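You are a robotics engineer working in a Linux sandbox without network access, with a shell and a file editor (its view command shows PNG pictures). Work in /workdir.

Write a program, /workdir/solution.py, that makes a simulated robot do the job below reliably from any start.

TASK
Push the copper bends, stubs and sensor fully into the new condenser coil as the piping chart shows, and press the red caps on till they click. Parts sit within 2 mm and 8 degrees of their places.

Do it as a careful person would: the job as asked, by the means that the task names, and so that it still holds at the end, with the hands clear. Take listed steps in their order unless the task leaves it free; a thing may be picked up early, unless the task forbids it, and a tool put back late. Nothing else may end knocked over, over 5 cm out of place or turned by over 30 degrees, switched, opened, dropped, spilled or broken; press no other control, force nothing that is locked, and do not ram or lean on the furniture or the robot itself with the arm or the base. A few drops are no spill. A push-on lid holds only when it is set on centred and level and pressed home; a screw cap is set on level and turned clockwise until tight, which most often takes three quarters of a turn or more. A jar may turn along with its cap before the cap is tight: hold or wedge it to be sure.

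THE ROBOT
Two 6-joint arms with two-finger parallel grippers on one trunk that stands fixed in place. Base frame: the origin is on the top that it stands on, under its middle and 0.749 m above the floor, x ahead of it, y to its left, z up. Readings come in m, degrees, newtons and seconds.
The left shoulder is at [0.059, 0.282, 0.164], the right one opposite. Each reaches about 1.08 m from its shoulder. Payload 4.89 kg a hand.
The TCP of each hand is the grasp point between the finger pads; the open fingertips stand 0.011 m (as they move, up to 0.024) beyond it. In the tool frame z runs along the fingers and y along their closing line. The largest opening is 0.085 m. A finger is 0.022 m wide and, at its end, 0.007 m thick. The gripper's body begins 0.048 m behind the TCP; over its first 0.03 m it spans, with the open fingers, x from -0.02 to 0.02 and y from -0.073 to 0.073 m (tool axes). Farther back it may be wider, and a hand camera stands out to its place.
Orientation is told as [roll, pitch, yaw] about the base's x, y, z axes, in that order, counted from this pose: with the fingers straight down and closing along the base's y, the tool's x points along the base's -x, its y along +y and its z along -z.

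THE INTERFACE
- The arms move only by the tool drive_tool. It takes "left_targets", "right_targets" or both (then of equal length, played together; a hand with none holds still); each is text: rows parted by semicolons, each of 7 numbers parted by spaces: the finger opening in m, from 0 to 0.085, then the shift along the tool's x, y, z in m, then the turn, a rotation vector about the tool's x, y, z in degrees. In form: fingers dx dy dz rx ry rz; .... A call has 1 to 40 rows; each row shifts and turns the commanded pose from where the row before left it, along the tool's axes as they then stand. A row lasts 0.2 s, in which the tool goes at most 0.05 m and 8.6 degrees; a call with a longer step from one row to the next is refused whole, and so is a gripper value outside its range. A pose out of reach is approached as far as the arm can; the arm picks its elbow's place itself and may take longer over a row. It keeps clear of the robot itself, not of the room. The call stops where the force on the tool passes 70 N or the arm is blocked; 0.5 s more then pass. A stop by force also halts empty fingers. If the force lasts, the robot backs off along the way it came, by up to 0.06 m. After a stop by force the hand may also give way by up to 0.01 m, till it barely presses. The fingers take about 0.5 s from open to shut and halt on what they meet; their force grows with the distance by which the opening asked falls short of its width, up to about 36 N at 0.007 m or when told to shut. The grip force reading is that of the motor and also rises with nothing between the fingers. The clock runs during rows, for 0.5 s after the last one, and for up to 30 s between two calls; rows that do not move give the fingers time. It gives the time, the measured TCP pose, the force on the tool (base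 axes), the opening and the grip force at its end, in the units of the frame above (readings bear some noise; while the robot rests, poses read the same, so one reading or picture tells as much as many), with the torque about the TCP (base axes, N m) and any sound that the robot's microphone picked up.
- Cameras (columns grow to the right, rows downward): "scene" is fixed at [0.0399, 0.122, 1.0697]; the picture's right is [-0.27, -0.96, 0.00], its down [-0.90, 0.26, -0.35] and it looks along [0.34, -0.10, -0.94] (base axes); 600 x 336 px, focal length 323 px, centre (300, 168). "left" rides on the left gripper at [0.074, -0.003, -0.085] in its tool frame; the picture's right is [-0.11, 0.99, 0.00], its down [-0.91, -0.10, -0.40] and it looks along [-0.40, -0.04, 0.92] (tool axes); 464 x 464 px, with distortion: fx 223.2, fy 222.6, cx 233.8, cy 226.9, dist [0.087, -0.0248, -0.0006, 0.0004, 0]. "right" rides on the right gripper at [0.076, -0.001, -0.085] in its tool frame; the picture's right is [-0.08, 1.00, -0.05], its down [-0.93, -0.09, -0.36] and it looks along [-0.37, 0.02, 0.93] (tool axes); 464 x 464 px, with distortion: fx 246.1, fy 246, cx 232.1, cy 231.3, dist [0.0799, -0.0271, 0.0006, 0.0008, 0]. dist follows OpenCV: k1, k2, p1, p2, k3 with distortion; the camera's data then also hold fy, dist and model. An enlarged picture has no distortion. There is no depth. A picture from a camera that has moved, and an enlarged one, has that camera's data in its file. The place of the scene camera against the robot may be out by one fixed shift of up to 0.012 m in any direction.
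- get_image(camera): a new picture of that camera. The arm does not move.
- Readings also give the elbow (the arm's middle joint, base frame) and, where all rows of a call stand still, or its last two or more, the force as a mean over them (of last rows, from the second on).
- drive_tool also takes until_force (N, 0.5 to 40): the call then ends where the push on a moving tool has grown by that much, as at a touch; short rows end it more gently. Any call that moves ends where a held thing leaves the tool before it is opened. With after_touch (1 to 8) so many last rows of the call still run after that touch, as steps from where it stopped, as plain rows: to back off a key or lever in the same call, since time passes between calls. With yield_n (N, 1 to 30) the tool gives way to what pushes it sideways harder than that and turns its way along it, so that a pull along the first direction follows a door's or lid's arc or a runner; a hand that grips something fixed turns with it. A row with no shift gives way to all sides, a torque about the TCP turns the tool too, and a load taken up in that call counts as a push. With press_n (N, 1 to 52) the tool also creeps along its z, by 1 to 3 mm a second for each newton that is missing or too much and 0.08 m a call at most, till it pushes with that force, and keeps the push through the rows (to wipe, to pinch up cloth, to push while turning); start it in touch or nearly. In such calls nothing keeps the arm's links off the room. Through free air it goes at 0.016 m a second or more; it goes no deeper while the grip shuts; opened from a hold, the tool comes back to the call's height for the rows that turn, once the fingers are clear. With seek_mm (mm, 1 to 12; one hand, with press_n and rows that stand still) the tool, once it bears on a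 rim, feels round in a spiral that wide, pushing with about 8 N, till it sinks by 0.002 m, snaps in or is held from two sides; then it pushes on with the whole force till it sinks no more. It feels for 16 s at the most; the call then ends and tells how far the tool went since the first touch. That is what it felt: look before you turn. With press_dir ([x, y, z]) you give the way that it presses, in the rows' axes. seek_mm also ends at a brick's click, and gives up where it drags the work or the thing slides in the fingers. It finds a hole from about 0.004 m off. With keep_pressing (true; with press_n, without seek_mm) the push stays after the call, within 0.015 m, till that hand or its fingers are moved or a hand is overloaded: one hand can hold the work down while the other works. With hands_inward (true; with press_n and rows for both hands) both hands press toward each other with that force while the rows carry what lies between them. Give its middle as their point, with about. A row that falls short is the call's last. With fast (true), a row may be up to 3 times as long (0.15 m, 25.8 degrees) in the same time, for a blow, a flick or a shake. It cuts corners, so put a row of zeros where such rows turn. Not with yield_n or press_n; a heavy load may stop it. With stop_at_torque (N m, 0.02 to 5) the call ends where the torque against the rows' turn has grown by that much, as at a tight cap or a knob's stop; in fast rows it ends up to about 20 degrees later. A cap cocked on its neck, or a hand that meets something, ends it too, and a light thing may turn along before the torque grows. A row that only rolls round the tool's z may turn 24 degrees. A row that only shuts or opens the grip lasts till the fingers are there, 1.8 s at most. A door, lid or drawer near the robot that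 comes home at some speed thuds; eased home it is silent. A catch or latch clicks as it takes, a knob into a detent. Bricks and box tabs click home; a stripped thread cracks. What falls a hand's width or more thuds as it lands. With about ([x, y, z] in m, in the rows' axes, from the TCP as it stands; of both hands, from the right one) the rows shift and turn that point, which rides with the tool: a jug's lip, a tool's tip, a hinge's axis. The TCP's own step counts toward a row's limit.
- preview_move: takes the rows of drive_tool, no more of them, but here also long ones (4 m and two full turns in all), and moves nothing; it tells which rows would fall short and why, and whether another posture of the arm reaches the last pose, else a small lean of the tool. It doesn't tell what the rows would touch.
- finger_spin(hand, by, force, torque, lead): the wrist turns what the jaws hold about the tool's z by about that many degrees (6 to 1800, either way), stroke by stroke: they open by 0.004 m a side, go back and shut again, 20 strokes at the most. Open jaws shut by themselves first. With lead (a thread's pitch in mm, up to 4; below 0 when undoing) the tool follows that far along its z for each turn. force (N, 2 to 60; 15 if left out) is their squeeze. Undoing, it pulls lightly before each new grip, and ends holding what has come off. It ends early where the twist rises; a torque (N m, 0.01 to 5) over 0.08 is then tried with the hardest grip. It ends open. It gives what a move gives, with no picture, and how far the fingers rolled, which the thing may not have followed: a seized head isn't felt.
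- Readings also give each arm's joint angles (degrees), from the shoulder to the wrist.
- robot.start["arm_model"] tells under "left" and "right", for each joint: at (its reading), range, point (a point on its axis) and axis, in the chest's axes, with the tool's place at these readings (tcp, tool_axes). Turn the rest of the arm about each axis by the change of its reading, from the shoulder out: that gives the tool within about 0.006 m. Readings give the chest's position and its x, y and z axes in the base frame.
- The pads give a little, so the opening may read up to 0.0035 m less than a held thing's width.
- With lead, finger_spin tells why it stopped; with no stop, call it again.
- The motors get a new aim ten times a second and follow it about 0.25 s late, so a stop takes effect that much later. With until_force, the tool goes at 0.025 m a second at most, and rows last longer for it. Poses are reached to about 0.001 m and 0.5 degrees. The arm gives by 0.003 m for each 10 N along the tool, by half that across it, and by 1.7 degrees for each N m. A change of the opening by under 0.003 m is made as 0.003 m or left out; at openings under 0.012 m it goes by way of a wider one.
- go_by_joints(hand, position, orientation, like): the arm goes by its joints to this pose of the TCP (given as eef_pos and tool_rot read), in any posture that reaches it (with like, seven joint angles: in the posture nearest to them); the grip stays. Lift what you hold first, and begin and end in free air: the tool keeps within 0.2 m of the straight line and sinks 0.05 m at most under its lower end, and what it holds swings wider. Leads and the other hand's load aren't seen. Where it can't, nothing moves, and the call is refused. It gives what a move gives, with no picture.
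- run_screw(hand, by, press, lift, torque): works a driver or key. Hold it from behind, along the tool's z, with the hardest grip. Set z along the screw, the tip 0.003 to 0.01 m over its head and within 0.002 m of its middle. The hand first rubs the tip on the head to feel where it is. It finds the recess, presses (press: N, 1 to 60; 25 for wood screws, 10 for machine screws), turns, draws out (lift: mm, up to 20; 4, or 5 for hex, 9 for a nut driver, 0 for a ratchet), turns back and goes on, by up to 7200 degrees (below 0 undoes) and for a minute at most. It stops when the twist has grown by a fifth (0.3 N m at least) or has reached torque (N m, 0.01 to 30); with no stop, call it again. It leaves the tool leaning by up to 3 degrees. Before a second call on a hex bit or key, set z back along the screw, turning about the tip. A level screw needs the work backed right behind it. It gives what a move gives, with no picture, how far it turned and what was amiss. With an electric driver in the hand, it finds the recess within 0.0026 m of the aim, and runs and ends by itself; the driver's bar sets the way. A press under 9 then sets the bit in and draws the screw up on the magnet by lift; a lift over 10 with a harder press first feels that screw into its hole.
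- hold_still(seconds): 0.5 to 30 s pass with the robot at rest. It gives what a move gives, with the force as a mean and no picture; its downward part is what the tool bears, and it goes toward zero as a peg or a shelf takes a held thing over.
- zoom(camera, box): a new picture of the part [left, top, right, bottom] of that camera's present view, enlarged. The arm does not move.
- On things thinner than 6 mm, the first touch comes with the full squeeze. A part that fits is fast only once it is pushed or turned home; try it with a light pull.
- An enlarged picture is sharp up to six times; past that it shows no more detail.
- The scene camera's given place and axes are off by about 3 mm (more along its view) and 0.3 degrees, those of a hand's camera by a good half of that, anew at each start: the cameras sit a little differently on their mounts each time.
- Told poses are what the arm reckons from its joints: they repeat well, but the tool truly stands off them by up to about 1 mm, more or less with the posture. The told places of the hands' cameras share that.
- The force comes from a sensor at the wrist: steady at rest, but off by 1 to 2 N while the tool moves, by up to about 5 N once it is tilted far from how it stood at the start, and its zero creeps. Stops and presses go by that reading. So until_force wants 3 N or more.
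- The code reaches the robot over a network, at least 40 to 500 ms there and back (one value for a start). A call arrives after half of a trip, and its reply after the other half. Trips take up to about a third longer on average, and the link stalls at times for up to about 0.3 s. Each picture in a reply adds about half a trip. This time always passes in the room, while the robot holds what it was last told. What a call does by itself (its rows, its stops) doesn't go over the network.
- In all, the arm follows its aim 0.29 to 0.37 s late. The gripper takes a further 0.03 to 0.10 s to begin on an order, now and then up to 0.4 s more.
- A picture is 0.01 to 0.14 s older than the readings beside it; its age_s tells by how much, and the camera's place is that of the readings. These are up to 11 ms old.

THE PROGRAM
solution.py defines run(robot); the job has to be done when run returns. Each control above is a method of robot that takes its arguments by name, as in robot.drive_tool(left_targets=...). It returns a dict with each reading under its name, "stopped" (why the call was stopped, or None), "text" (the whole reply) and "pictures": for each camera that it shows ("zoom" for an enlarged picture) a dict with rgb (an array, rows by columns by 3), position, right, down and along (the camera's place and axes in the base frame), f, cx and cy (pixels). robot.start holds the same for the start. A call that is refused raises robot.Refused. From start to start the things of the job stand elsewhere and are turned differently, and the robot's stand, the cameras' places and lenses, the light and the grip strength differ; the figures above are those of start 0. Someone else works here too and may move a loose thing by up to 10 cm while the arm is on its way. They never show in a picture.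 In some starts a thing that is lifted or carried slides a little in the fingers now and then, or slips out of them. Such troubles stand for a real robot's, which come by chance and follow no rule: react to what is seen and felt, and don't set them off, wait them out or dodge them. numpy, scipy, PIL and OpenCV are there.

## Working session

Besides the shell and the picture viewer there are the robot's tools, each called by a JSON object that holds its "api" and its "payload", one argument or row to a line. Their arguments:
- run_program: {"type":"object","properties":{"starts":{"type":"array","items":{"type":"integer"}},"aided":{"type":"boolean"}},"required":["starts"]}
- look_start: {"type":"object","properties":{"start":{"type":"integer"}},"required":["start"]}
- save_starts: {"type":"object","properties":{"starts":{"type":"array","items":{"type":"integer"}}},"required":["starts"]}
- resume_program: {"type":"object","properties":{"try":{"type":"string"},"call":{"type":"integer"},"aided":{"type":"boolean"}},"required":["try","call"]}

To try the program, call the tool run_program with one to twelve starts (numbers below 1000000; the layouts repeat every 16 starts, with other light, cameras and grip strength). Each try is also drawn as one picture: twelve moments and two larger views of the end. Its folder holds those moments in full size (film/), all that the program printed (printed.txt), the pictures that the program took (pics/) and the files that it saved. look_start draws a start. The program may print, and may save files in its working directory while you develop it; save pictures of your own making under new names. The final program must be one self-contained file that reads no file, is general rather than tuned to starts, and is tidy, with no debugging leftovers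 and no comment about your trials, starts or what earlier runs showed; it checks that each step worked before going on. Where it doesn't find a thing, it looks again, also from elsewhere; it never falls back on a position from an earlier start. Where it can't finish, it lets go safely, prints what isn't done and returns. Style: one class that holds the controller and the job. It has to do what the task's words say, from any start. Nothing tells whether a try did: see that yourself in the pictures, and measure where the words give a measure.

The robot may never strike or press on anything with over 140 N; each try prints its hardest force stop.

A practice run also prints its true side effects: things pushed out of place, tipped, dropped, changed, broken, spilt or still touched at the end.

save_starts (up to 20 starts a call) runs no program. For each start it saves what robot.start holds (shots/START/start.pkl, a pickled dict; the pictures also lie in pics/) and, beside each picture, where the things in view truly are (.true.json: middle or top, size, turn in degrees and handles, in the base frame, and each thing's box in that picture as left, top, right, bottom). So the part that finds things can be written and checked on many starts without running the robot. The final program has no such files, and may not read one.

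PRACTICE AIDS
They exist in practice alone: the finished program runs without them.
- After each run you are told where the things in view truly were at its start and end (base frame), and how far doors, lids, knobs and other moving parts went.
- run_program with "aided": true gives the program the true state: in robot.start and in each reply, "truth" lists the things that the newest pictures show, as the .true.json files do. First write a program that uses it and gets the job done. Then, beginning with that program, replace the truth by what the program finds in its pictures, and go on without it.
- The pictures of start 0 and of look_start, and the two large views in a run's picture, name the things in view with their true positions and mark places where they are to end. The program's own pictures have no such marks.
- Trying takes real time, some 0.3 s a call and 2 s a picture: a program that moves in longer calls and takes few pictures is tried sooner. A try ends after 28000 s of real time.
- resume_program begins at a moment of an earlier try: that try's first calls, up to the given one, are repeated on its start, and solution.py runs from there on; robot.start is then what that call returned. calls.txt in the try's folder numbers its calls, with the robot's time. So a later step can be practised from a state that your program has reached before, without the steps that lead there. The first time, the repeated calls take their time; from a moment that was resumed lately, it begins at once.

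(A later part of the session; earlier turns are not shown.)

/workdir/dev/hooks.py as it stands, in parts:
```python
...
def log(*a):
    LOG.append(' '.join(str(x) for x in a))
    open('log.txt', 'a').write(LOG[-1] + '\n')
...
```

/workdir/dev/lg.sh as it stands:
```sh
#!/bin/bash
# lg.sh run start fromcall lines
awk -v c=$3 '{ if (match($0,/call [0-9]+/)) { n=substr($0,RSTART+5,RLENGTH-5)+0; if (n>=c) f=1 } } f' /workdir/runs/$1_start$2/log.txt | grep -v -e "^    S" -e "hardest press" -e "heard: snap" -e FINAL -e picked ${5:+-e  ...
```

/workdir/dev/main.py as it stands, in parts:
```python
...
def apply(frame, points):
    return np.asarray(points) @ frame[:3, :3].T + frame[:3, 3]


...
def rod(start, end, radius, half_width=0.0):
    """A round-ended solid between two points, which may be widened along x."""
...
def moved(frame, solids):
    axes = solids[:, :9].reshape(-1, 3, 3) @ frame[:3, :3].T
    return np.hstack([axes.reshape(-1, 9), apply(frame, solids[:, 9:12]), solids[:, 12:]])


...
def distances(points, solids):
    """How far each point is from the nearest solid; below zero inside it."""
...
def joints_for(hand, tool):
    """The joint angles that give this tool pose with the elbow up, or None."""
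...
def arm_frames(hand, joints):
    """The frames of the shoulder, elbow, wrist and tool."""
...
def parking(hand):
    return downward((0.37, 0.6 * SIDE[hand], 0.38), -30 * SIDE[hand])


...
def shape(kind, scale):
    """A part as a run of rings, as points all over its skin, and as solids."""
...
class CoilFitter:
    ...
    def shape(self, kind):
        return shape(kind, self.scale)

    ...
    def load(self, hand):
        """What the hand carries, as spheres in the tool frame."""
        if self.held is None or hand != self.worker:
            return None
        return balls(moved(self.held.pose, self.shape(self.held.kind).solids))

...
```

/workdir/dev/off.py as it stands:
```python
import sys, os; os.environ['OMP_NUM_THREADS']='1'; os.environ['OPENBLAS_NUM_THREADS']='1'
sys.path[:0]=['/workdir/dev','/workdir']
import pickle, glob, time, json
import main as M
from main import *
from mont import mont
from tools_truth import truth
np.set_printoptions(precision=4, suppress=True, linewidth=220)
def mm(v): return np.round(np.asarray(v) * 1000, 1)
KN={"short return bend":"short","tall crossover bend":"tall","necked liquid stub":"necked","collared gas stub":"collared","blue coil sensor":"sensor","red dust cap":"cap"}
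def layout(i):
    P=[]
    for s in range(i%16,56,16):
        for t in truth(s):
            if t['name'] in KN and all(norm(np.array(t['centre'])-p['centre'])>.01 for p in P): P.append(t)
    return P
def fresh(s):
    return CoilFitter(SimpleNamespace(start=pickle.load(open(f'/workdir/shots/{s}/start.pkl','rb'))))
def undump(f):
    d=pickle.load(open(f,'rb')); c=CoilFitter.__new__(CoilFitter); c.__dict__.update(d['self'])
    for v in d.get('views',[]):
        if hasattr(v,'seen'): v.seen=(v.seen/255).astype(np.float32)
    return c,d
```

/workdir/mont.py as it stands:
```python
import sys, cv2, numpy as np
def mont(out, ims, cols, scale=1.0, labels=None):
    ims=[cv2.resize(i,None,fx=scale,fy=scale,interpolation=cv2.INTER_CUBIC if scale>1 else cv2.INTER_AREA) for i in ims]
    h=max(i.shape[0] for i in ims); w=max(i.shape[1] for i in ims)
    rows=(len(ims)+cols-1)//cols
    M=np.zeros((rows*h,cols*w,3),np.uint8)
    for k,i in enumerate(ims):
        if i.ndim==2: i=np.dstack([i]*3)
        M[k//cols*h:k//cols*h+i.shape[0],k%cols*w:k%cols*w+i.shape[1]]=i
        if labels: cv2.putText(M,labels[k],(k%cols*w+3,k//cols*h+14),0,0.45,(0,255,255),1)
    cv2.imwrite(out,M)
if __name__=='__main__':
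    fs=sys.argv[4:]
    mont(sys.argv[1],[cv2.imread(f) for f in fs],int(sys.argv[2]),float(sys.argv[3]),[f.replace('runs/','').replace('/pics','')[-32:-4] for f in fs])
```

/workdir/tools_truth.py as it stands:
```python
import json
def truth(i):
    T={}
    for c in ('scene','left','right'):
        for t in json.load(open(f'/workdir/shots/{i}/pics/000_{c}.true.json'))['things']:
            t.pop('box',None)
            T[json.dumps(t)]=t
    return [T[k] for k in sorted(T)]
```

```bash
cd /workdir/dev; python3 - <<'E'
from off import *
for k in (27,29,30,40,58,62):
    c,d=undump(f'../runs/014_start14/{k:03d}_setback.pkl'); h='right'
    fr=arm_frames(h,np.delete(c.state[h+'_joint angles'],2))
    P=np.vstack([apply(c.coil[h]@s.pose,c.shape(s.kind).skin) for s in c.slots if s.filled])
    print(k,c.state[h+'_joint angles'][:2],mm(distances(P,moved(fr[0],rod((0,0,0),(0,.158,0),.06))).min()))
for f in ['../runs/014_start14/056_setback.pkl']+sorted(glob.glob('../runs/014_start23/*setback.pkl'))[:2]:
    c,d=undump(f); print(f,d['call']); print([l for l in c.state['text'].split('\n') if not any(w in l for w in('force','torque','chest','elbow','opening'))])
print(mm(parking('left')[:3,3]),joints_for('left',parking('left')))
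E
./lg.sh 014 23 296 10 1
```

```text
27 [-48.3, -30.7] 12.9
29 [-48.8, -30.8] 12.1
30 [-48.5, -30.9] 12.6
40 [-46.8, -21.0] -2.5
58 [-48.3, -20.7] -3.9
62 [-48.4, -23.4] -8.6
../runs/014_start14/056_setback.pkl 677
['t: 1226.8', 'left_eef_pos: [0.3333, 0.1415, 0.2314]', 'left_tool_rot: [0.2, -64.0, -86.7]', 'left_joint angles: [-16.8, -31.7, 0.0, 143.5, 86.5, 29.0, -118.5]', 'right_eef_pos: [0.3401, -0.183, 0.0853]', 'right_tool_rot: [1.1, 0.6, -43.7]', 'right_joint angles: [18.1, -7.8, 0.0, 139.1, 132.0, 88.9, 61.8]', "left joints allow a turn about the tool's z of: [50.0, -290.0]", 'hardest press of base, trunk or arm so far: 133 N', 'stops so far: 30']
../runs/014_start23/026_setback.pkl 306
['t: 661.9', 'left_eef_pos: [0.3699, 0.5981, 0.3839]', 'left_tool_rot: [-0.2, 0.2, -29.9]', 'left_joint angles: [-51.8, -21.2, 0.0, 101.5, 80.1, 90.2, -81.7]', 'right_eef_pos: [0.4405, -0.4001, 0.2311]', 'right_tool_rot: [0.2, -64.0, 86.0]', 'right_joint angles: [-47.1, -2.4, 0.0, 118.0, 61.1, 49.2, -154.9]', "left joints allow a turn about the tool's z of: [90.0, -250.0]"]
../runs/014_start23/033_setback.pkl 372
['t: 868.4', 'left_eef_pos: [0.3706, 0.5996, 0.3798]', 'left_tool_rot: [-0.1, 0.1, -30.1]', 'left_joint angles: [-52.0, -21.2, 0.0, 102.1, 80.8, 90.0, -82.1]', 'right_eef_pos: [0.367, -0.6012, 0.3765]', 'right_tool_rot: [0.3, -0.2, 29.6]', 'right_joint angles: [-52.8, -21.6, 0.0, 102.8, 80.9, 89.8, -82.4]', "right joints allow a turn about the tool's z of: [250.0, -90.0]"]
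[370. 600. 380.] [-52.0923 -21.3269 102.2112  80.8843  90.     -82.0923]
 SETDOWN [ 453.6 -182.9 3.2] lying call 300
HANDLE short [ 453.6 -200.5 3.2] call 305 t 654.0 cpu 42
SETBACK the left hand was held up call 306 t 661.9 ['examine', 'travel', 'park', 'go']
HANDLE short [ 453.6 -200.5 3.2] call 306 t 661.9 cpu 42
 fit 27 2 q 0.95 short at [ 454.4 -200. 3.2] tilt 88.6 ERR [ 0.4 1. -0.8] truetilt 90 dyaw 0.6
 pick right w 41.4 cost 6.0 tooltilt 59 room 12.0 q [-19. 21. 140. 133. 36. 57.] call 310
 held 28 q 0.87 foot moved [ 0.7 -0.2 -1.6] [ 0.6 2.6 -0. ] short at [ 466.1 -135.5 223.4] tilt 32.8 ERR [0.1 0.5 0.4] truetilt 31 dyaw -0.5
 SETDOWN [ 514. -487.4 3.2] lying call 322
HANDLE short [ 514. -505. 3.2] call 327 t 721.8 cpu 51
 fit 29 2 q 0.95 short at [ 513.8 -504.9 3.2] tilt 88.8 ERR [-0.2 0.1 -0.8] truetilt 90 dyaw -0.3
```

```bash
cd /workdir/dev; python3 - <<'E'
from off import *
for k in (27,29,30,40,58,62):
    c,d=undump(f'../runs/014_start14/{k:03d}_setback.pkl'); h='right'
    fr=arm_frames(h,np.delete(c.state[h+'_joint angles'],2)); o=[]
    for s in c.slots:
        if s.filled:
            P=apply(inv(fr[0])@c.coil[h]@s.pose,c.shape(s.kind).skin); r=np.hypot(P[:,0],P[:,2]); y=P[:,1]
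            if r.min()<.075: o.append((s.kind,s.label,[(Y,int(1000*r[y<Y/1000].min())) for Y in (170,180,190,200,210,220,230) if (y<Y/1000).any()]))
    print(k,c.state[h+'_joint angles'][:2],o)
print(pickle.load(open('../shots/14/start.pkl','rb'))['arm_model']['right'])
E
ls ../runs/014_start14/film | head -20
```

```text
27 [-48.3, -30.7] [('short', 'front 8-back 7', []), ('short', 'front 9-back 9', []), ('short', 'front 12-back 12', [(190, 66), (200, 65), (210, 65), (220, 65), (230, 65)]), ('short', 'back 10-back 11', [(220, 62), (230, 53)])]
29 [-48.8, -30.8] [('short', 'front 8-back 7', []), ('short', 'front 9-back 9', []), ('short', 'front 12-back 12', [(190, 64), (200, 64), (210, 64), (220, 64), (230, 64)]), ('short', 'back 10-back 11', [(220, 62), (230, 52)])]
30 [-48.5, -30.9] [('short', 'front 8-back 7', []), ('short', 'front 9-back 9', []), ('short', 'front 12-back 12', [(190, 65), (200, 65), (210, 65), (220, 65), (230, 65)]), ('short', 'back 10-back 11', [(220, 62), (230, 53)])]
40 [-46.8, -21.0] [('collared', 'front 11', [(200, 48), (210, 34), (220, 34), (230, 34)]), ('short', 'front 8-back 7', []), ('short', 'front 9-back 9', []), ('tall', 'front 10-back 8', [(230, 31)]), ('short', 'front 12-back 12', [(190, 69), (200, 69), (210, 69), (220, 69), (230, 69)]), ('short', 'back 10-back 11', [(220, 65), (230, 57)])]
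58 [-48.3, -20.7] [('collared', 'front 11', [(210, 32), (220, 32), (230, 32)]), ('short', 'front 8-back 7', []), ('short', 'front 9-back 9', []), ('tall', 'front 10-back 8', [(230, 32)]), ('short', 'front 12-back 12', [(190, 66), (200, 65), (210, 65), (220, 65), (230, 65)]), ('short', 'back 10-back 11', [(220, 62), (230, 53)])]
62 [-48.4, -23.4] [('collared', 'front 11', [(210, 31), (220, 31), (230, 31)]), ('cap', 'front 11', [(200, 30), (210, 26), (220, 26), (230, 26)]), ('short', 'front 8-back 7', []), ('short', 'front 9-back 9', []), ('tall', 'front 10-back 8', [(230, 32)]), ('short', 'front 12-back 12', [(190, 65), (200, 65), (210, 65), (220, 65), (230, 65)]), ('short', 'back 10-back 11', [(220, 62), (230, 53)])]
{'at': [-10.84, 0.22, 0.0, 98.96, 99.19, 89.95, -10.91], 'range': [[-170.0, 170.0], [-95.0, 112.0], [0.0, 0.0], [2.0, 164.0], [-66.0, 273.0], [-170.0, 170.0], [-175.0, 175.0]], 'point': [[0.06, -0.42, 0.0], [0.086, -0.2845, 0.0], [0.086, -0.2845, 0.0], [0.0629, -0.4134, 0.425], [0.443, -0.4862, 0.3625], [0.4669, -0.3615, 0.3625], [0.5651, -0.3802, 0.2625]], 'axis': [[0.0, 0.0, 1.0], [0.1881, 0.9822, 0.0], [0.0, 0.0, 0.0], [0.1881, 0.9822, 0.0], [-0.1881, -0.9822, 0.0], [-0.9822, 0.1881, 0.0], [0.0002, 0.0008, -1.0]], 'slides': [False, False, False, False, False, False, False], 'tcp': [0.5652, -0.3801, 0.1204], 'tool_axes': [[-1.0, -0.0012, -0.0002], [-0.0012, 1.0, 0.0008], [0.0002, 0.0008, -1.0]]}
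00_0s.png
01_40s.png
02_91s.png
03_140s.png
04_227s.png
05_316s.png
06_490s.png
07_673s.png
08_832s.png
09_974s.png
10_1203s.png
11_1365s.png
```

```bash
cd /workdir/dev; ./lg.sh 014 20 510 4 1; ./lg.sh 014 20 690 22 1; echo; ./lg.sh 014 26 745 22 1; echo; ./lg.sh 014 21 486 60 1 | grep -v -e insert -e held
```

```text
HANDLE tall [ 258.3 -232.6 2.9] call 514 t 968.0 cpu 83
 fit 44 2 q 0.95 tall at [ 256.9 -231.3 6.4] tilt 108.5 ERR [-0.1 -0.3 0.4] truetilt 109 dyaw -0.1
SETBACK the tall bend cannot be gripped where it is call 518 t 975.0 ['plan_grip']
HANDLE tall [ 256.9 -231.3 6.4] call 520 t 989.0 cpu 91
 STOP call 698 stopped in row 9 (right hand): the held thing left the tool; the commanded pose is now the measured one
 NOTE call 698 t 1303.4 ['heard: thud, thud']
SETBACK the necked stub has slipped call 698 t 1303.4 ['measure_held', 'travel', 'go', 'follow', '<genexpr>', 'drive', 'check_grip']
survey 61 call 723 cpu 1.8
HANDLE collared [446. -92.9 1. ] call 723 t 1333.9 cpu 126
 fit 62 2 q 0.91 necked at [441.9 -91.5 -0.2] tilt 89.5 ERR [-0.1 0.5 -0.2] truetilt 90
 pick right w 11.6 cost 7.0 tooltilt 1 room 9.2 q [ 26. 19. 122. 141. 91. 61.] call 727
 held 63 q 0.76 foot moved [-1.5 0. -0.8] [ 0. 0.8 -0.2] necked at [405.9 -63. 213.4] tilt 90.9 ERR [0.9 1. 0.4] truetilt 91
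 SETDOWN [ 117.8 -142.8 -0.1] lying call 738
HANDLE necked [ 139.1 -142.7 -0.4] call 743 t 1381.3 cpu 137
 fit 64 2 q 0.91 necked at [ 138.6 -143.8 -0.6] tilt 90.1 ERR [-0.4 0.2 -0.6] truetilt 90
 pick right w 6.1 cost 5.5 tooltilt 0 room 29.5 q [ 43. -8. 153. 145. 90. 43.] call 747
 held 65 q 0.80 foot moved [-2.5 0.3 -0.7] [-0.1 0. 0.4] necked at [385.1 -76.2 211.8] tilt 90.0 ERR [2.1 1.8 0.8] truetilt 90
 SETDOWN [ 120.5 -157.7 -1.1] lying call 757
HANDLE necked [ 135.5 -142.7 -1.1] call 762 t 1422.3 cpu 148
 fit 66 2 q 0.92 necked at [ 135. -146.3 -0.3] tilt 89.6 ERR [ 0. -0.3 -0.3] truetilt 90
 pick right w 6.1 cost 4.5 tooltilt 30 room 16.3 q [ 46. 7. 133. 111. 90. 1.] call 766
 held 67 q 0.86 foot moved [-2.2 -0.1 -0.9] [ 0.1 0.3 -0.1] necked at [400. -61.8 204. ] tilt 60.1 ERR [ 1. -0.8 1. ] truetilt 60
 insert back 6 tooltilt 60 room 8.1 call 776
HANDLE sensor [ 359.5 -134.2 17.2] call 788 t 1474.9 cpu 149
 fit 68 2 q 0.87 sensor at [ 358.9 -134.1 13.6] tilt 0.9 ERR [-0.1 0.9 -0.4] truetilt 0
 pick right w 11.0 cost -0.3 tooltilt 1 room 11.0 q [ 24. 5. 135. 140. 89. 71.] call 792

 STOP call 745 stopped in row 5 (right hand): the held thing left the tool; the commanded pose is now the measured one
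 NOTE call 745 t 1408.3 ['heard: thud']
SETBACK the collared stub has slipped call 745 t 1408.3 ['measure_held', 'travel', 'go', 'follow', '<genexpr>', 'drive', 'check_grip']
survey 70 call 770 cpu 1.9
HANDLE necked [ 408.1 -314.8 1.1] call 770 t 1437.0 cpu 88
 fit 71 2 q 0.91 necked at [ 407.2 -315.7 1.7] tilt 89.7 ERR [-0.8 -0.7 0.7] truetilt 90
 pick right w 6.3 cost 5.9 tooltilt 15 room 5.9 q [ 0. 6. 136. 131. 101. -50.] call 774
 held 72 q 0.76 foot moved [-0.4 -0. 3.5] [ 0. -0.6 0.2] necked at [ 463.4 -210.5 214.9] tilt 105.8 ERR [-0.6 -0.5 -3.1] truetilt 106
 SETDOWN [ 547.5 -441.5 1.1] lying call 785
HANDLE necked [ 525.6 -441.5 1.1] call 790 t 1482.7 cpu 96
 fit 73 2 q 0.92 necked at [ 526.1 -447.7 1.4] tilt 89.8 ERR [-0.9 -0.7 0.4] truetilt 90
 pick right w 6.3 cost 3.2 tooltilt 30 room 30.8 q [-29. 17. 151. 194. 76. -26.] call 794
 held 74 q 0.85 foot moved [-0.3 -0.2 3.4] [0. 0.4 0.2] necked at [ 449.8 -199.7 201.9] tilt 59.3 ERR [-1.2 -0.7 -3.1] truetilt 60
 insert front 7 tooltilt 59 room 11.1 call 804
 STOP call 809 stopped in row 3 (right hand): it sank and bears again, or is held from two sides; the commanded pose is now the measured one
 NOTE call 809 t 1525.9 ['the right tool went since the first touch: [0.0014, -0.0002, -0.0114]']
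 INSERT FAILED
 held 75 q 0.83 foot moved [ 2.3 0.1 -1.9] [-0.1 -1.2 -0.2] necked at [ 449. -191.5 202.9] tilt 60.5 ERR [-1. -0.5 -3.1] truetilt 61
 insert front 7 tooltilt 61 room 10.0 call 815
 STOP call 820 stopped in row 3 (right hand): it sank and bears again, or is held from two sides; the commanded pose is now the measured one
 NOTE call 820 t 1554.2 ['the right tool went since the first touch: [-0.001, 0.0011, -0.0111]']
survey 76 call 855 cpu 1.2

 NOTE call 486 t 1055.6 ['heard: thud']
survey 45 call 511 cpu 4.3
HANDLE short [473.8 -38.5 6. ] call 511 t 1092.2 cpu 130
 fit 46 2 q 0.96 short at [472.8 -38.7 6. ] tilt 88.5 ERR [-0.2 1.3 -0. ] truetilt 90 dyaw 0.4
 pick right w 43.3 cost 6.7 tooltilt 29 room 6.8 q [ 18. 23. 126. 161. 64. -64.] call 515
 SETDOWN [ 523.8 -496.7 6. ] lying call 526
survey 48 call 556 cpu 3.7
survey 49 call 580 cpu 3.7
survey 50 call 604 cpu 4.2
HANDLE tall [ 341.8 -386.4 34.4] call 604 t 1273.8 cpu 157
 fit 51 2 q 0.84 tall at [ 341.2 -385.9 33.8] tilt 0.1 ERR [ 0.2 1.1 -1.2] truetilt 0 dyaw 0.2
 pick right w 12.1 cost -1.0 tooltilt 0 room 32.2 q [ -21. -22. 150. 129. 90. -108.] call 608
HANDLE collared [ 289.7 -526.4 25.1] call 631 t 1335.8 cpu 159
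 fit 53 2 q 0.85 collared at [ 289.5 -527.1 24.7] tilt 0.9 ERR [ 0.5 -0.1 -0.3] truetilt 0
 pick right w 12.1 cost -1.7 tooltilt 1 room 33.9 q [-58. -29. 155. 126. 89. -60.] call 635
HANDLE necked [ 216.9 -217.7 26.1] call 657 t 1387.2 cpu 160
 fit 55 2 q 0.88 necked at [ 216.2 -218.4 21.6] tilt 0.3 ERR [ 0.2 0.6 -0.4] truetilt 0
 pick right w 6.3 cost -0.8 tooltilt 0 room 8.1 q [ 20. -26. 155. 129. 90. 23.] call 661
HANDLE collared [276.6 73.4 33.1] call 683 t 1445.5 cpu 162
 fit 57 2 q 0.66 collared at [275.6 71.9 37.9] tilt 1.4 ERR [-0.4 -0.1 4.9] truetilt 1
 fit 58 3 q 0.62 collared at [275.7 72. 38.3] tilt 1.6 ERR [-0.3 0. 5.3] truetilt 1
 pick right w 12.1 cost 1.3 tooltilt 2 room 6.9 q [ 53. 16. 115. 131. 91. 53.] call 689
SETBACK the fingers missed the collared stub call 695 t 1470.7 ['pick', 'pick']
survey 60 call 721 cpu 2.5
HANDLE necked [239.2 282.6 22.1] call 721 t 1513.5 cpu 167
 fit 61 2 q 0.80 necked at [240.1 281.4 21.4] tilt 0.9 ERR [ 1.1 -0.6 -0.6] truetilt 0
 pick left w 6.3 cost 0.5 tooltilt 14 room 12.9 q [ 1. -22. 150. 114. 90. -2.] call 725
HANDLE collared [276.6 71.9 33.1] call 749 t 1574.8 cpu 169
 fit 63 2 q 0.63 collared at [276.6 71.6 38.9] tilt 0.7 ERR [ 0.6 -1.4 5.9] truetilt 0
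 fit 64 3 q 0.58 collared at [276.9 71.6 39.6] tilt 1.3 ERR [ 0.9 -1.4 6.6] truetilt 0
 pick left w 12.1 cost 0.7 tooltilt 1 room 4.6 q [ 41. 0. 133. 134. 91. 38.] call 755
HANDLE sensor [208. 51.5 20.9] call 777 t 1628.7 cpu 171
 fit 66 2 q 0.86 sensor at [209.4 50.2 20.6] tilt 0.4 ERR [ 1.4 -0.8 -0.4] truetilt 0
 pick left w 11.5 cost 0.0 tooltilt 0 room 34.3 q [ 49. 2. 137. 139. 90. 45.] call 781
HANDLE short [ 511.4 -509.1 6. ] call 805 t 1680.0 cpu 172
 fit 68 2 q 0.96 short at [ 510.5 -510. 6. ] tilt 89.5 ERR [ 1.5 1. -0. ] truetilt 90 dyaw 0.6
 pick right w 43.3 cost 5.3 tooltilt 60 room 38.4 q [-59. 21. 141. 139. 34. 62.] call 809
 SETDOWN [ 510.8 -509.6 -0. ] upright call 821
HANDLE short [ 510.8 -509.6 18.3] call 826 t 1735.8 cpu 179
 fit 70 2 q 0.95 short at [ 510.6 -508.9 17.8] tilt 0.7 ERR [ 0.6 0.1 -1.2] truetilt 0 dyaw 0.6
 pick right w 12.1 cost -1.5 tooltilt 1 room 58.2 q [-29. 10. 128. 139. 89. -88.] call 830
 INSERT FAILED
```

```bash
cd /workdir/dev; awk '/survey 70/{f=1} f' ../runs/014_start26/log.txt | grep -v -e FINAL -e feel -e press -e insert -e picked -e held -e NOTE| cut -c1-110 | head -50; python3 show.py 14:20:44 14:21:57 14:14:51
```

```text
survey 70 call 770 cpu 1.9
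    S 0.84 cap at [ 221.8 -273.2    3.6] tilt 0.0 ERR [ 0.8 -2.2 -0.4] truetilt 0
    S 0.69 necked at [ 408.1 -314.8    1.1] tilt 90.0 ERR [0.1 0.2 0.1] truetilt 90
    S 0.60 cap at [ 443.7 -136.     8.1] tilt 90.0 ERR [ 0.7 -2.   4.1] truetilt 0
    S 0.59 cap at [291.5 355.1   8.1] tilt 90.0
    S 0.58 sensor at [225.8 -43.2  15.7] tilt 0.0
    S 0.52 sensor at [380.7 449.3   4.8] tilt 90.0
    S 0.32 cap at [316.6 411.6  19.6] tilt 0.0
HANDLE necked [ 408.1 -314.8    1.1] call 770 t 1437.0 cpu 88
  fit 71 2 q 0.91 necked at [ 407.2 -315.7    1.7] tilt 89.7 ERR [-0.8 -0.7  0.7] truetilt 90
  pick right w 6.3 cost 5.9 tooltilt 15 room 5.9 q [  0.   6. 136. 131. 101. -50.] call 774
  SETDOWN [ 547.5 -441.5    1.1] lying call 785
HANDLE necked [ 525.6 -441.5    1.1] call 790 t 1482.7 cpu 96
  fit 73 2 q 0.92 necked at [ 526.1 -447.7    1.4] tilt 89.8 ERR [-0.9 -0.7  0.4] truetilt 90
  pick right w 6.3 cost 3.2 tooltilt 30 room 30.8 q [-29.  17. 151. 194.  76. -26.] call 794
  INSERT FAILED
survey 76 call 855 cpu 1.2
    S 0.82 cap at [ 221.8 -273.2    4.1] tilt 90.0 ERR [ 0.8 -2.2  0.1] truetilt 0
    S 0.58 cap at [291.3 356.6   4.1] tilt 90.0
    S 0.56 cap at [ 443.7 -137.5    8.1] tilt 90.0 ERR [ 0.7 -3.5  4.1] truetilt 0
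    S 0.51 sensor at [383.7 450.8   4.8] tilt 90.0
    S 0.49 sensor at [225.8 -43.4  15.7] tilt 0.0
    S 0.34 cap at [316.1 386.1  19.6] tilt 0.0
survey 77 call 879 cpu 1.7
    S 0.82 cap at [ 222.  -273.2    4.1] tilt 90.0 ERR [ 1.  -2.2  0.1] truetilt 0
    S 0.58 cap at [ 443.7 -136.     8.1] tilt 90.0 ERR [ 0.7 -2.   4.1] truetilt 0
    S 0.56 cap at [287.6 366.1   4.1] tilt 90.0
    S 0.52 sensor at [380.7 449.5   4.8] tilt 90.0
    S 0.47 sensor at [225.8 -41.9  15.7] tilt 0.0
survey 78 call 903 cpu 1.5
    S 0.84 cap at [ 221.8 -273.2    3.6] tilt 0.0 ERR [ 0.8 -2.2 -0.4] truetilt 0
    S 0.59 cap at [ 443.7 -137.5    8.1] tilt 90.0 ERR [ 0.7 -3.5  4.1] truetilt 0
    S 0.57 cap at [290.  359.6   4.1] tilt 90.0
    S 0.56 sensor at [225.8 -43.2  15.7] tilt 0.0
    S 0.52 sensor at [380.7 449.3   4.8] tilt 90.0
    S 0.34 cap at [316.6 392.1   7.6] tilt 0.0
HANDLE sensor [225.8 -43.2  15.7] call 903 t 1669.2 cpu 104
  fit 79 2 q 0.80 sensor at [224.8 -43.3  15.6] tilt 1.0 ERR [-0.2 -1.3 -0.4] truetilt 0
  pick right w 11.3 cost -0.3 tooltilt 1 room 35.9 q [ 47.   5. 135. 139.  89.  45.] call 907
survey 81 call 957 cpu 1.1
    S 0.82 cap at [ 221.8 -271.7    4.1] tilt 90.0 ERR [ 0.8 -0.7  0.1] truetilt 0
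    S 0.58 cap at [290.  356.6   8.1] tilt 90.0
    S 0.51 cap at [ 442.2 -139.     8.1] tilt 90.0
    S 0.51 sensor at [383.7 450.8   4.8] tilt 90.0
    S 0.34 cap at [314.9 389.1  11.6] tilt 0.0
survey 82 call 981 cpu 2.3
    S 0.83 cap at [ 222.  -273.2    4.1] tilt 90.0 ERR [ 1.  -2.2  0.1] truetilt 0
    S 0.58 cap at [ 443.7 -136.     8.1] tilt 90.0
    S 0.57 cap at [287.6 366.1   4.1] tilt 90.0
    S 0.52 sensor at [380.7 449.5   4.8] tilt 90.0
```

View /workdir/pics/a.png

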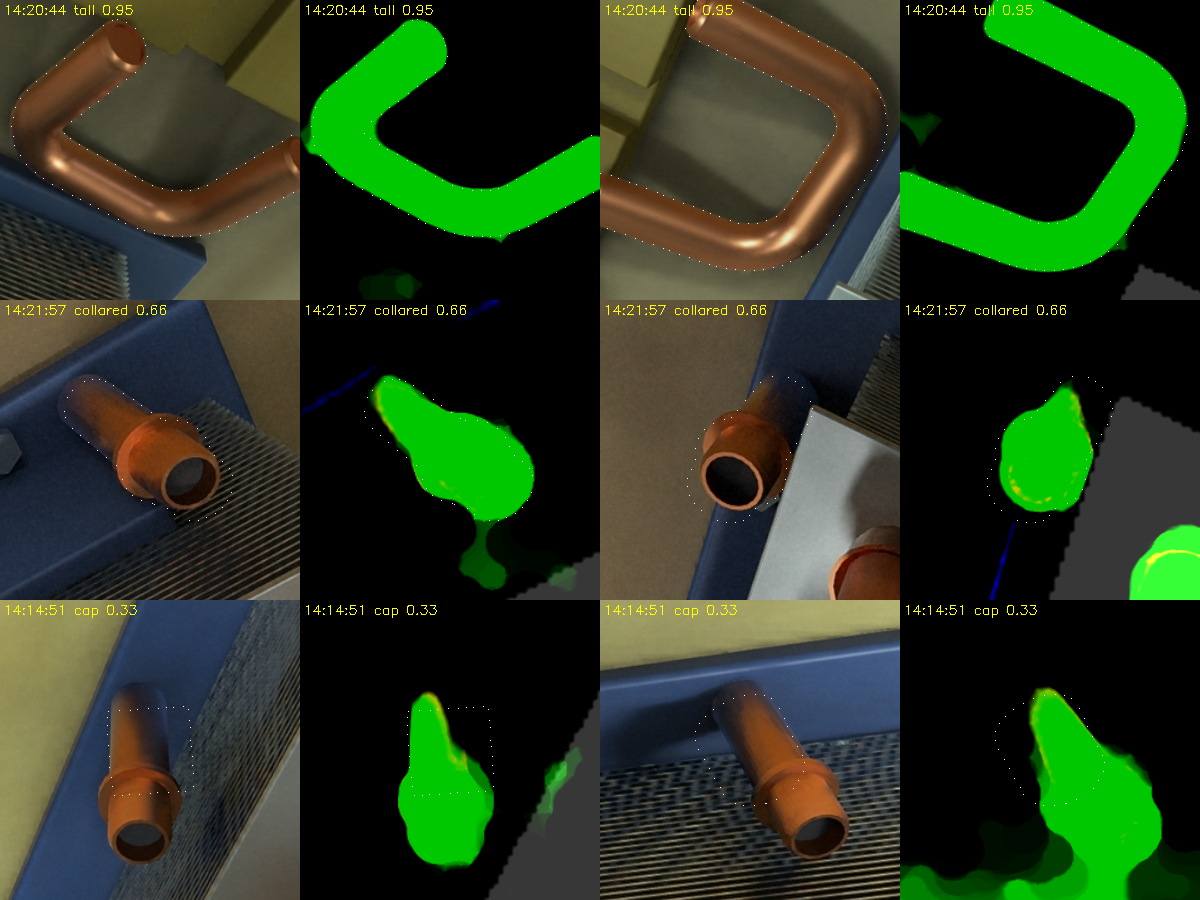

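```bash
cd /workdir/dev; ./lg.sh 014 31 630 5 1; ./lg.sh 014 20 318 6 1; ./lg.sh 014 21 826 9; ./lg.sh 014 27 450 9; grep -h "fit .* cap" ../runs/01[24]_*/log.txt | grep -v "truetilt [01]$" | grep truetilt | cut -c1-120; grep -l "cap.*truetilt 180" ../runs/*/log.txt;  grep -h -B2 "it sank" ../runs/014_*/log.txt | grep -v -e "it sank" -e '^--' | cut -c1-70 | paste - - | head -12
```

```text
survey 49 call 636 cpu 0.7
HANDLE cap [252. 30.2 9.9] call 636 t 1102.9 cpu 54
 fit 50 2 q 0.89 cap at [252.2 29.9 6.9] tilt 1.7 ERR [ 0.2 -0.1 0.9] truetilt 0
 pick left w 18.2 cost 1.0 tooltilt 15 room 5.4 q [ 55. 14. 130. 143. 105. 87.] call 640
SETBACK the fingers missed the cap call 646 t 1124.7 ['pick', 'pick']
HANDLE short [153.6 101.3 -1.1] call 326 t 582.6 cpu 28
 fit 28 2 q 0.96 short at [152.8 101.8 -0.8] tilt 91.1 ERR [-0.2 -0.2 0.2] truetilt 90 dyaw 0.5
 pick left w 41.6 cost 6.6 tooltilt 31 room 10.1 q [ 31. 2. 144. 124. 67. 45.] call 330
SETBACK the fingers missed the short bend call 336 t 609.8 ['pick', 'pick']
survey 30 call 362 cpu 3.2
HANDLE short [168.5 156.6 -1.1] call 362 t 643.6 cpu 41
HANDLE short [ 510.8 -509.6 18.3] call 826 t 1735.8 cpu 179
 fit 70 2 q 0.95 short at [ 510.6 -508.9 17.8] tilt 0.7 ERR [ 0.6 0.1 -1.2] truetilt 0 dyaw 0.6
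 pick right w 12.1 cost -1.5 tooltilt 1 room 58.2 q [-29. 10. 128. 139. 89. -88.] call 830
 held 71 q 0.90 foot moved [ 0.7 -1.3 0.3] [ 1.5 0.8 -0. ] short at [ 429.5 -145.6 209.2] tilt 1.5 ERR [ 0.5 -0.6 -1.8] truetilt 1 dyaw -0.0
 insert front 4-back 4 tooltilt 2 room 14.7 call 840
 feel [-0.4 -1.2 5.6] [0.4, -0.4, 0.8]
 feel [ 0.1 -0.5 5.2] [0.0, -0.1, -0.4]
 INSERT FAILED
 held 72 q 0.91 foot moved [-1.2 0.5 0.1] [-0.1 -0.5 -0.3] short at [ 430.1 -144.4 210.7] tilt 1.3 ERR [ 1.1 0.6 -1.3] truetilt 2 dyaw 0.6
survey 37 call 450 cpu 3.3
HANDLE tall [ 517.3 -726.3 -1.3] call 450 t 820.5 cpu 58
 fit 38 2 q 0.91 tall at [ 517.9 -727.2 -1.2] tilt 90.2 ERR [ 0.9 1.8 -0.2] truetilt 90 dyaw 0.0
 pick right w 66.5 cost 3.9 tooltilt 60 room 49.7 q [-61. 47. 80. 71. 63. 17.] call 454
 held 39 q 0.91 foot moved [ 0.7 -0.2 0.5] [-0.3 0.1 0.2] tall at [ 429.9 -331.1 216.8] tilt 30.0 ERR [-1.1 -0.1 -1.2] truetilt 30 dyaw -0.7
 insert front 5-back 3 tooltilt 30 room 4.8 call 465
 feel [-0.1 -0.3 -0.2] [1.0, 1.2, -0.9]
 STOP call 472 stopped in row 3 (right hand): the held thing left the tool; the commanded pose is now the measured one
SETBACK the right hand was held up call 472 t 866.5 ['press_home', 'press_home', 'travel', 'go']
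../runs/012_start5/log.txt
  feel [ 0.4 -0.1  8.8] [0.4, 0.1, 1.0]	  feel [0.5 0.  8.8] [0.6, 0.1, 1.3]
  feel [-0.1 -0.1  6.7] [-1.4, 0.9, 2.5]	  feel [ 0.2 -0.3  6.5] [-1.8, 0.9, 2.1]
  feel [-0.1  0.3  9.7] [0.5, 0.2, 0.1]	  feel [0.4 0.7 9.4] [0.3, -0.5, 0.6]
  feel [ 0.7  0.6 13.8] [-0.1, 1.5, 1.1]	  feel [1.5 0.5 9.9] [0.5, 1.5, -0.3]
  feel [-0.1 -0.2  7.7] [0.8, 0.9, 0.9]	  feel [ 0.2 -0.4  7.3] [1.0, 0.7, 0.8]
  feel [-0.2 -0.4  8.5] [1.4, 0.5, 0.6]	  feel [-0.3 -0.4  8.3] [1.4, 0.4, 1.6]
```

```bash
cd /workdir/dev; cat > t9.py <<'E'
import glob,re,sys,collections
R=collections.defaultdict(list)
for f in sorted(glob.glob('../runs/'+sys.argv[1]+'/log.txt')):
    s=f.split('start')[1][:-8]; cur=None
    if s in sys.argv[2:]: continue
    for l in open(f):
        if l.startswith('  held'): kind=re.search(r'\] (\w+) at',l)[1]
        if l.startswith('  insert'): cur=[]; R[kind].append((s,cur))
        elif cur is not None:
            if l.startswith('  feel'): cur.append(l.split(']')[0].split()[-1])
            elif 'since the first touch' in l: cur.append('S')
            elif 'FAILED' in l: cur.append('F'); cur=None
            elif l.startswith('  press'): cur.append('P'+l.split(']')[0].split()[-1]+'>'+l.split(']')[1].split()[-1])
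            elif l.startswith('HANDLE'): cur=None
for k,v in R.items():
    simple=[c for s,c in v if len(c)==2]
    print(k,len(v),'simple',len(simple),'left',[min(float(c[0]) for c in simple),max(float(c[0]) for c in simple)] if simple else '')
    print('   ',' | '.join(s+': '+' '.join(c) for s,c in v if len(c)!=2)[:1500])
E
python3 t9.py '014_*' 26; ./lg.sh 014 31 646 4 1
```

```text
short 88 simple 74 left [-1.0, 2.4]
    13: 5.8 -1.8 P-0.3>-1. | 14: 6.6 0.2 P-0.8>-1.3 | 17: 6.7 0.5 P-0.3>-1. | 17: 8.8 8.8 S 0.3 P-0.5>-1.1 | 18: 6.7 6.5 S -2.9 P-0.1>-0.1 | 18: 5.1 -0.7 P0.1>-0.8 | 20: 9.7 9.4 S 0.3 P-0.3>-0.8 | 21:  | 21: 5.6 5.2 F | 21: 5.6 5.2 F | 22: 7.9 1.6 P-0.2>-1. | 23: 5.6 -0.5 P-0.3>-1.2 | 27: 4.6 -1.5 P-0.4>-1. | 31: 8.3 1.5 P-0.>-0.8
tall 22 simple 20 left [-0.9, 1.8]
    23:  | 23: 
collared 21 simple 21 left [-1.3, 2.2]
    
necked 22 simple 22 left [-0.6, 2.5]
    
sensor 11 simple 0 left 
    13: 18.1 12.2 P11.4>0.4 | 14: 16.7 11.6 P10.8>-0.2 | 16: 15.9 0.3 P0.9>0.4 | 17: 17.3 1.2 P0.7>0.5 | 18: 15. 1.5 P0.8>0.4 | 20: 17.8 1.5 P1.>0.3 | 21: 19.3 13.2 P11.6>0.3 | 22: 17.1 2.7 P0.8>0.3 | 23: 13.5 2. P0.6>0.1 | 27: 17.9 1. P0.7>0.3 | 31: 15.9 1.7 P0.9>0.4
cap 21 simple 17 left [0.9, 3.8]
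    14: F | 14: 15.8 1.4 P0.2>-0.7 | 18: 5.5 2.6 P1.8>-0.7 | 20: 13.8 9.9 S -0.3 P0.8>-0.2
SETBACK the fingers missed the cap call 646 t 1124.7 ['pick', 'pick']
survey 52 call 672 cpu 0.6
HANDLE cap [240.1 125.6 9.9] call 672 t 1157.2 cpu 56
 fit 53 2 q 0.93 cap at [239.9 125.4 7. ] tilt 1.1 ERR [-0.1 0.4 1. ] truetilt 0
```

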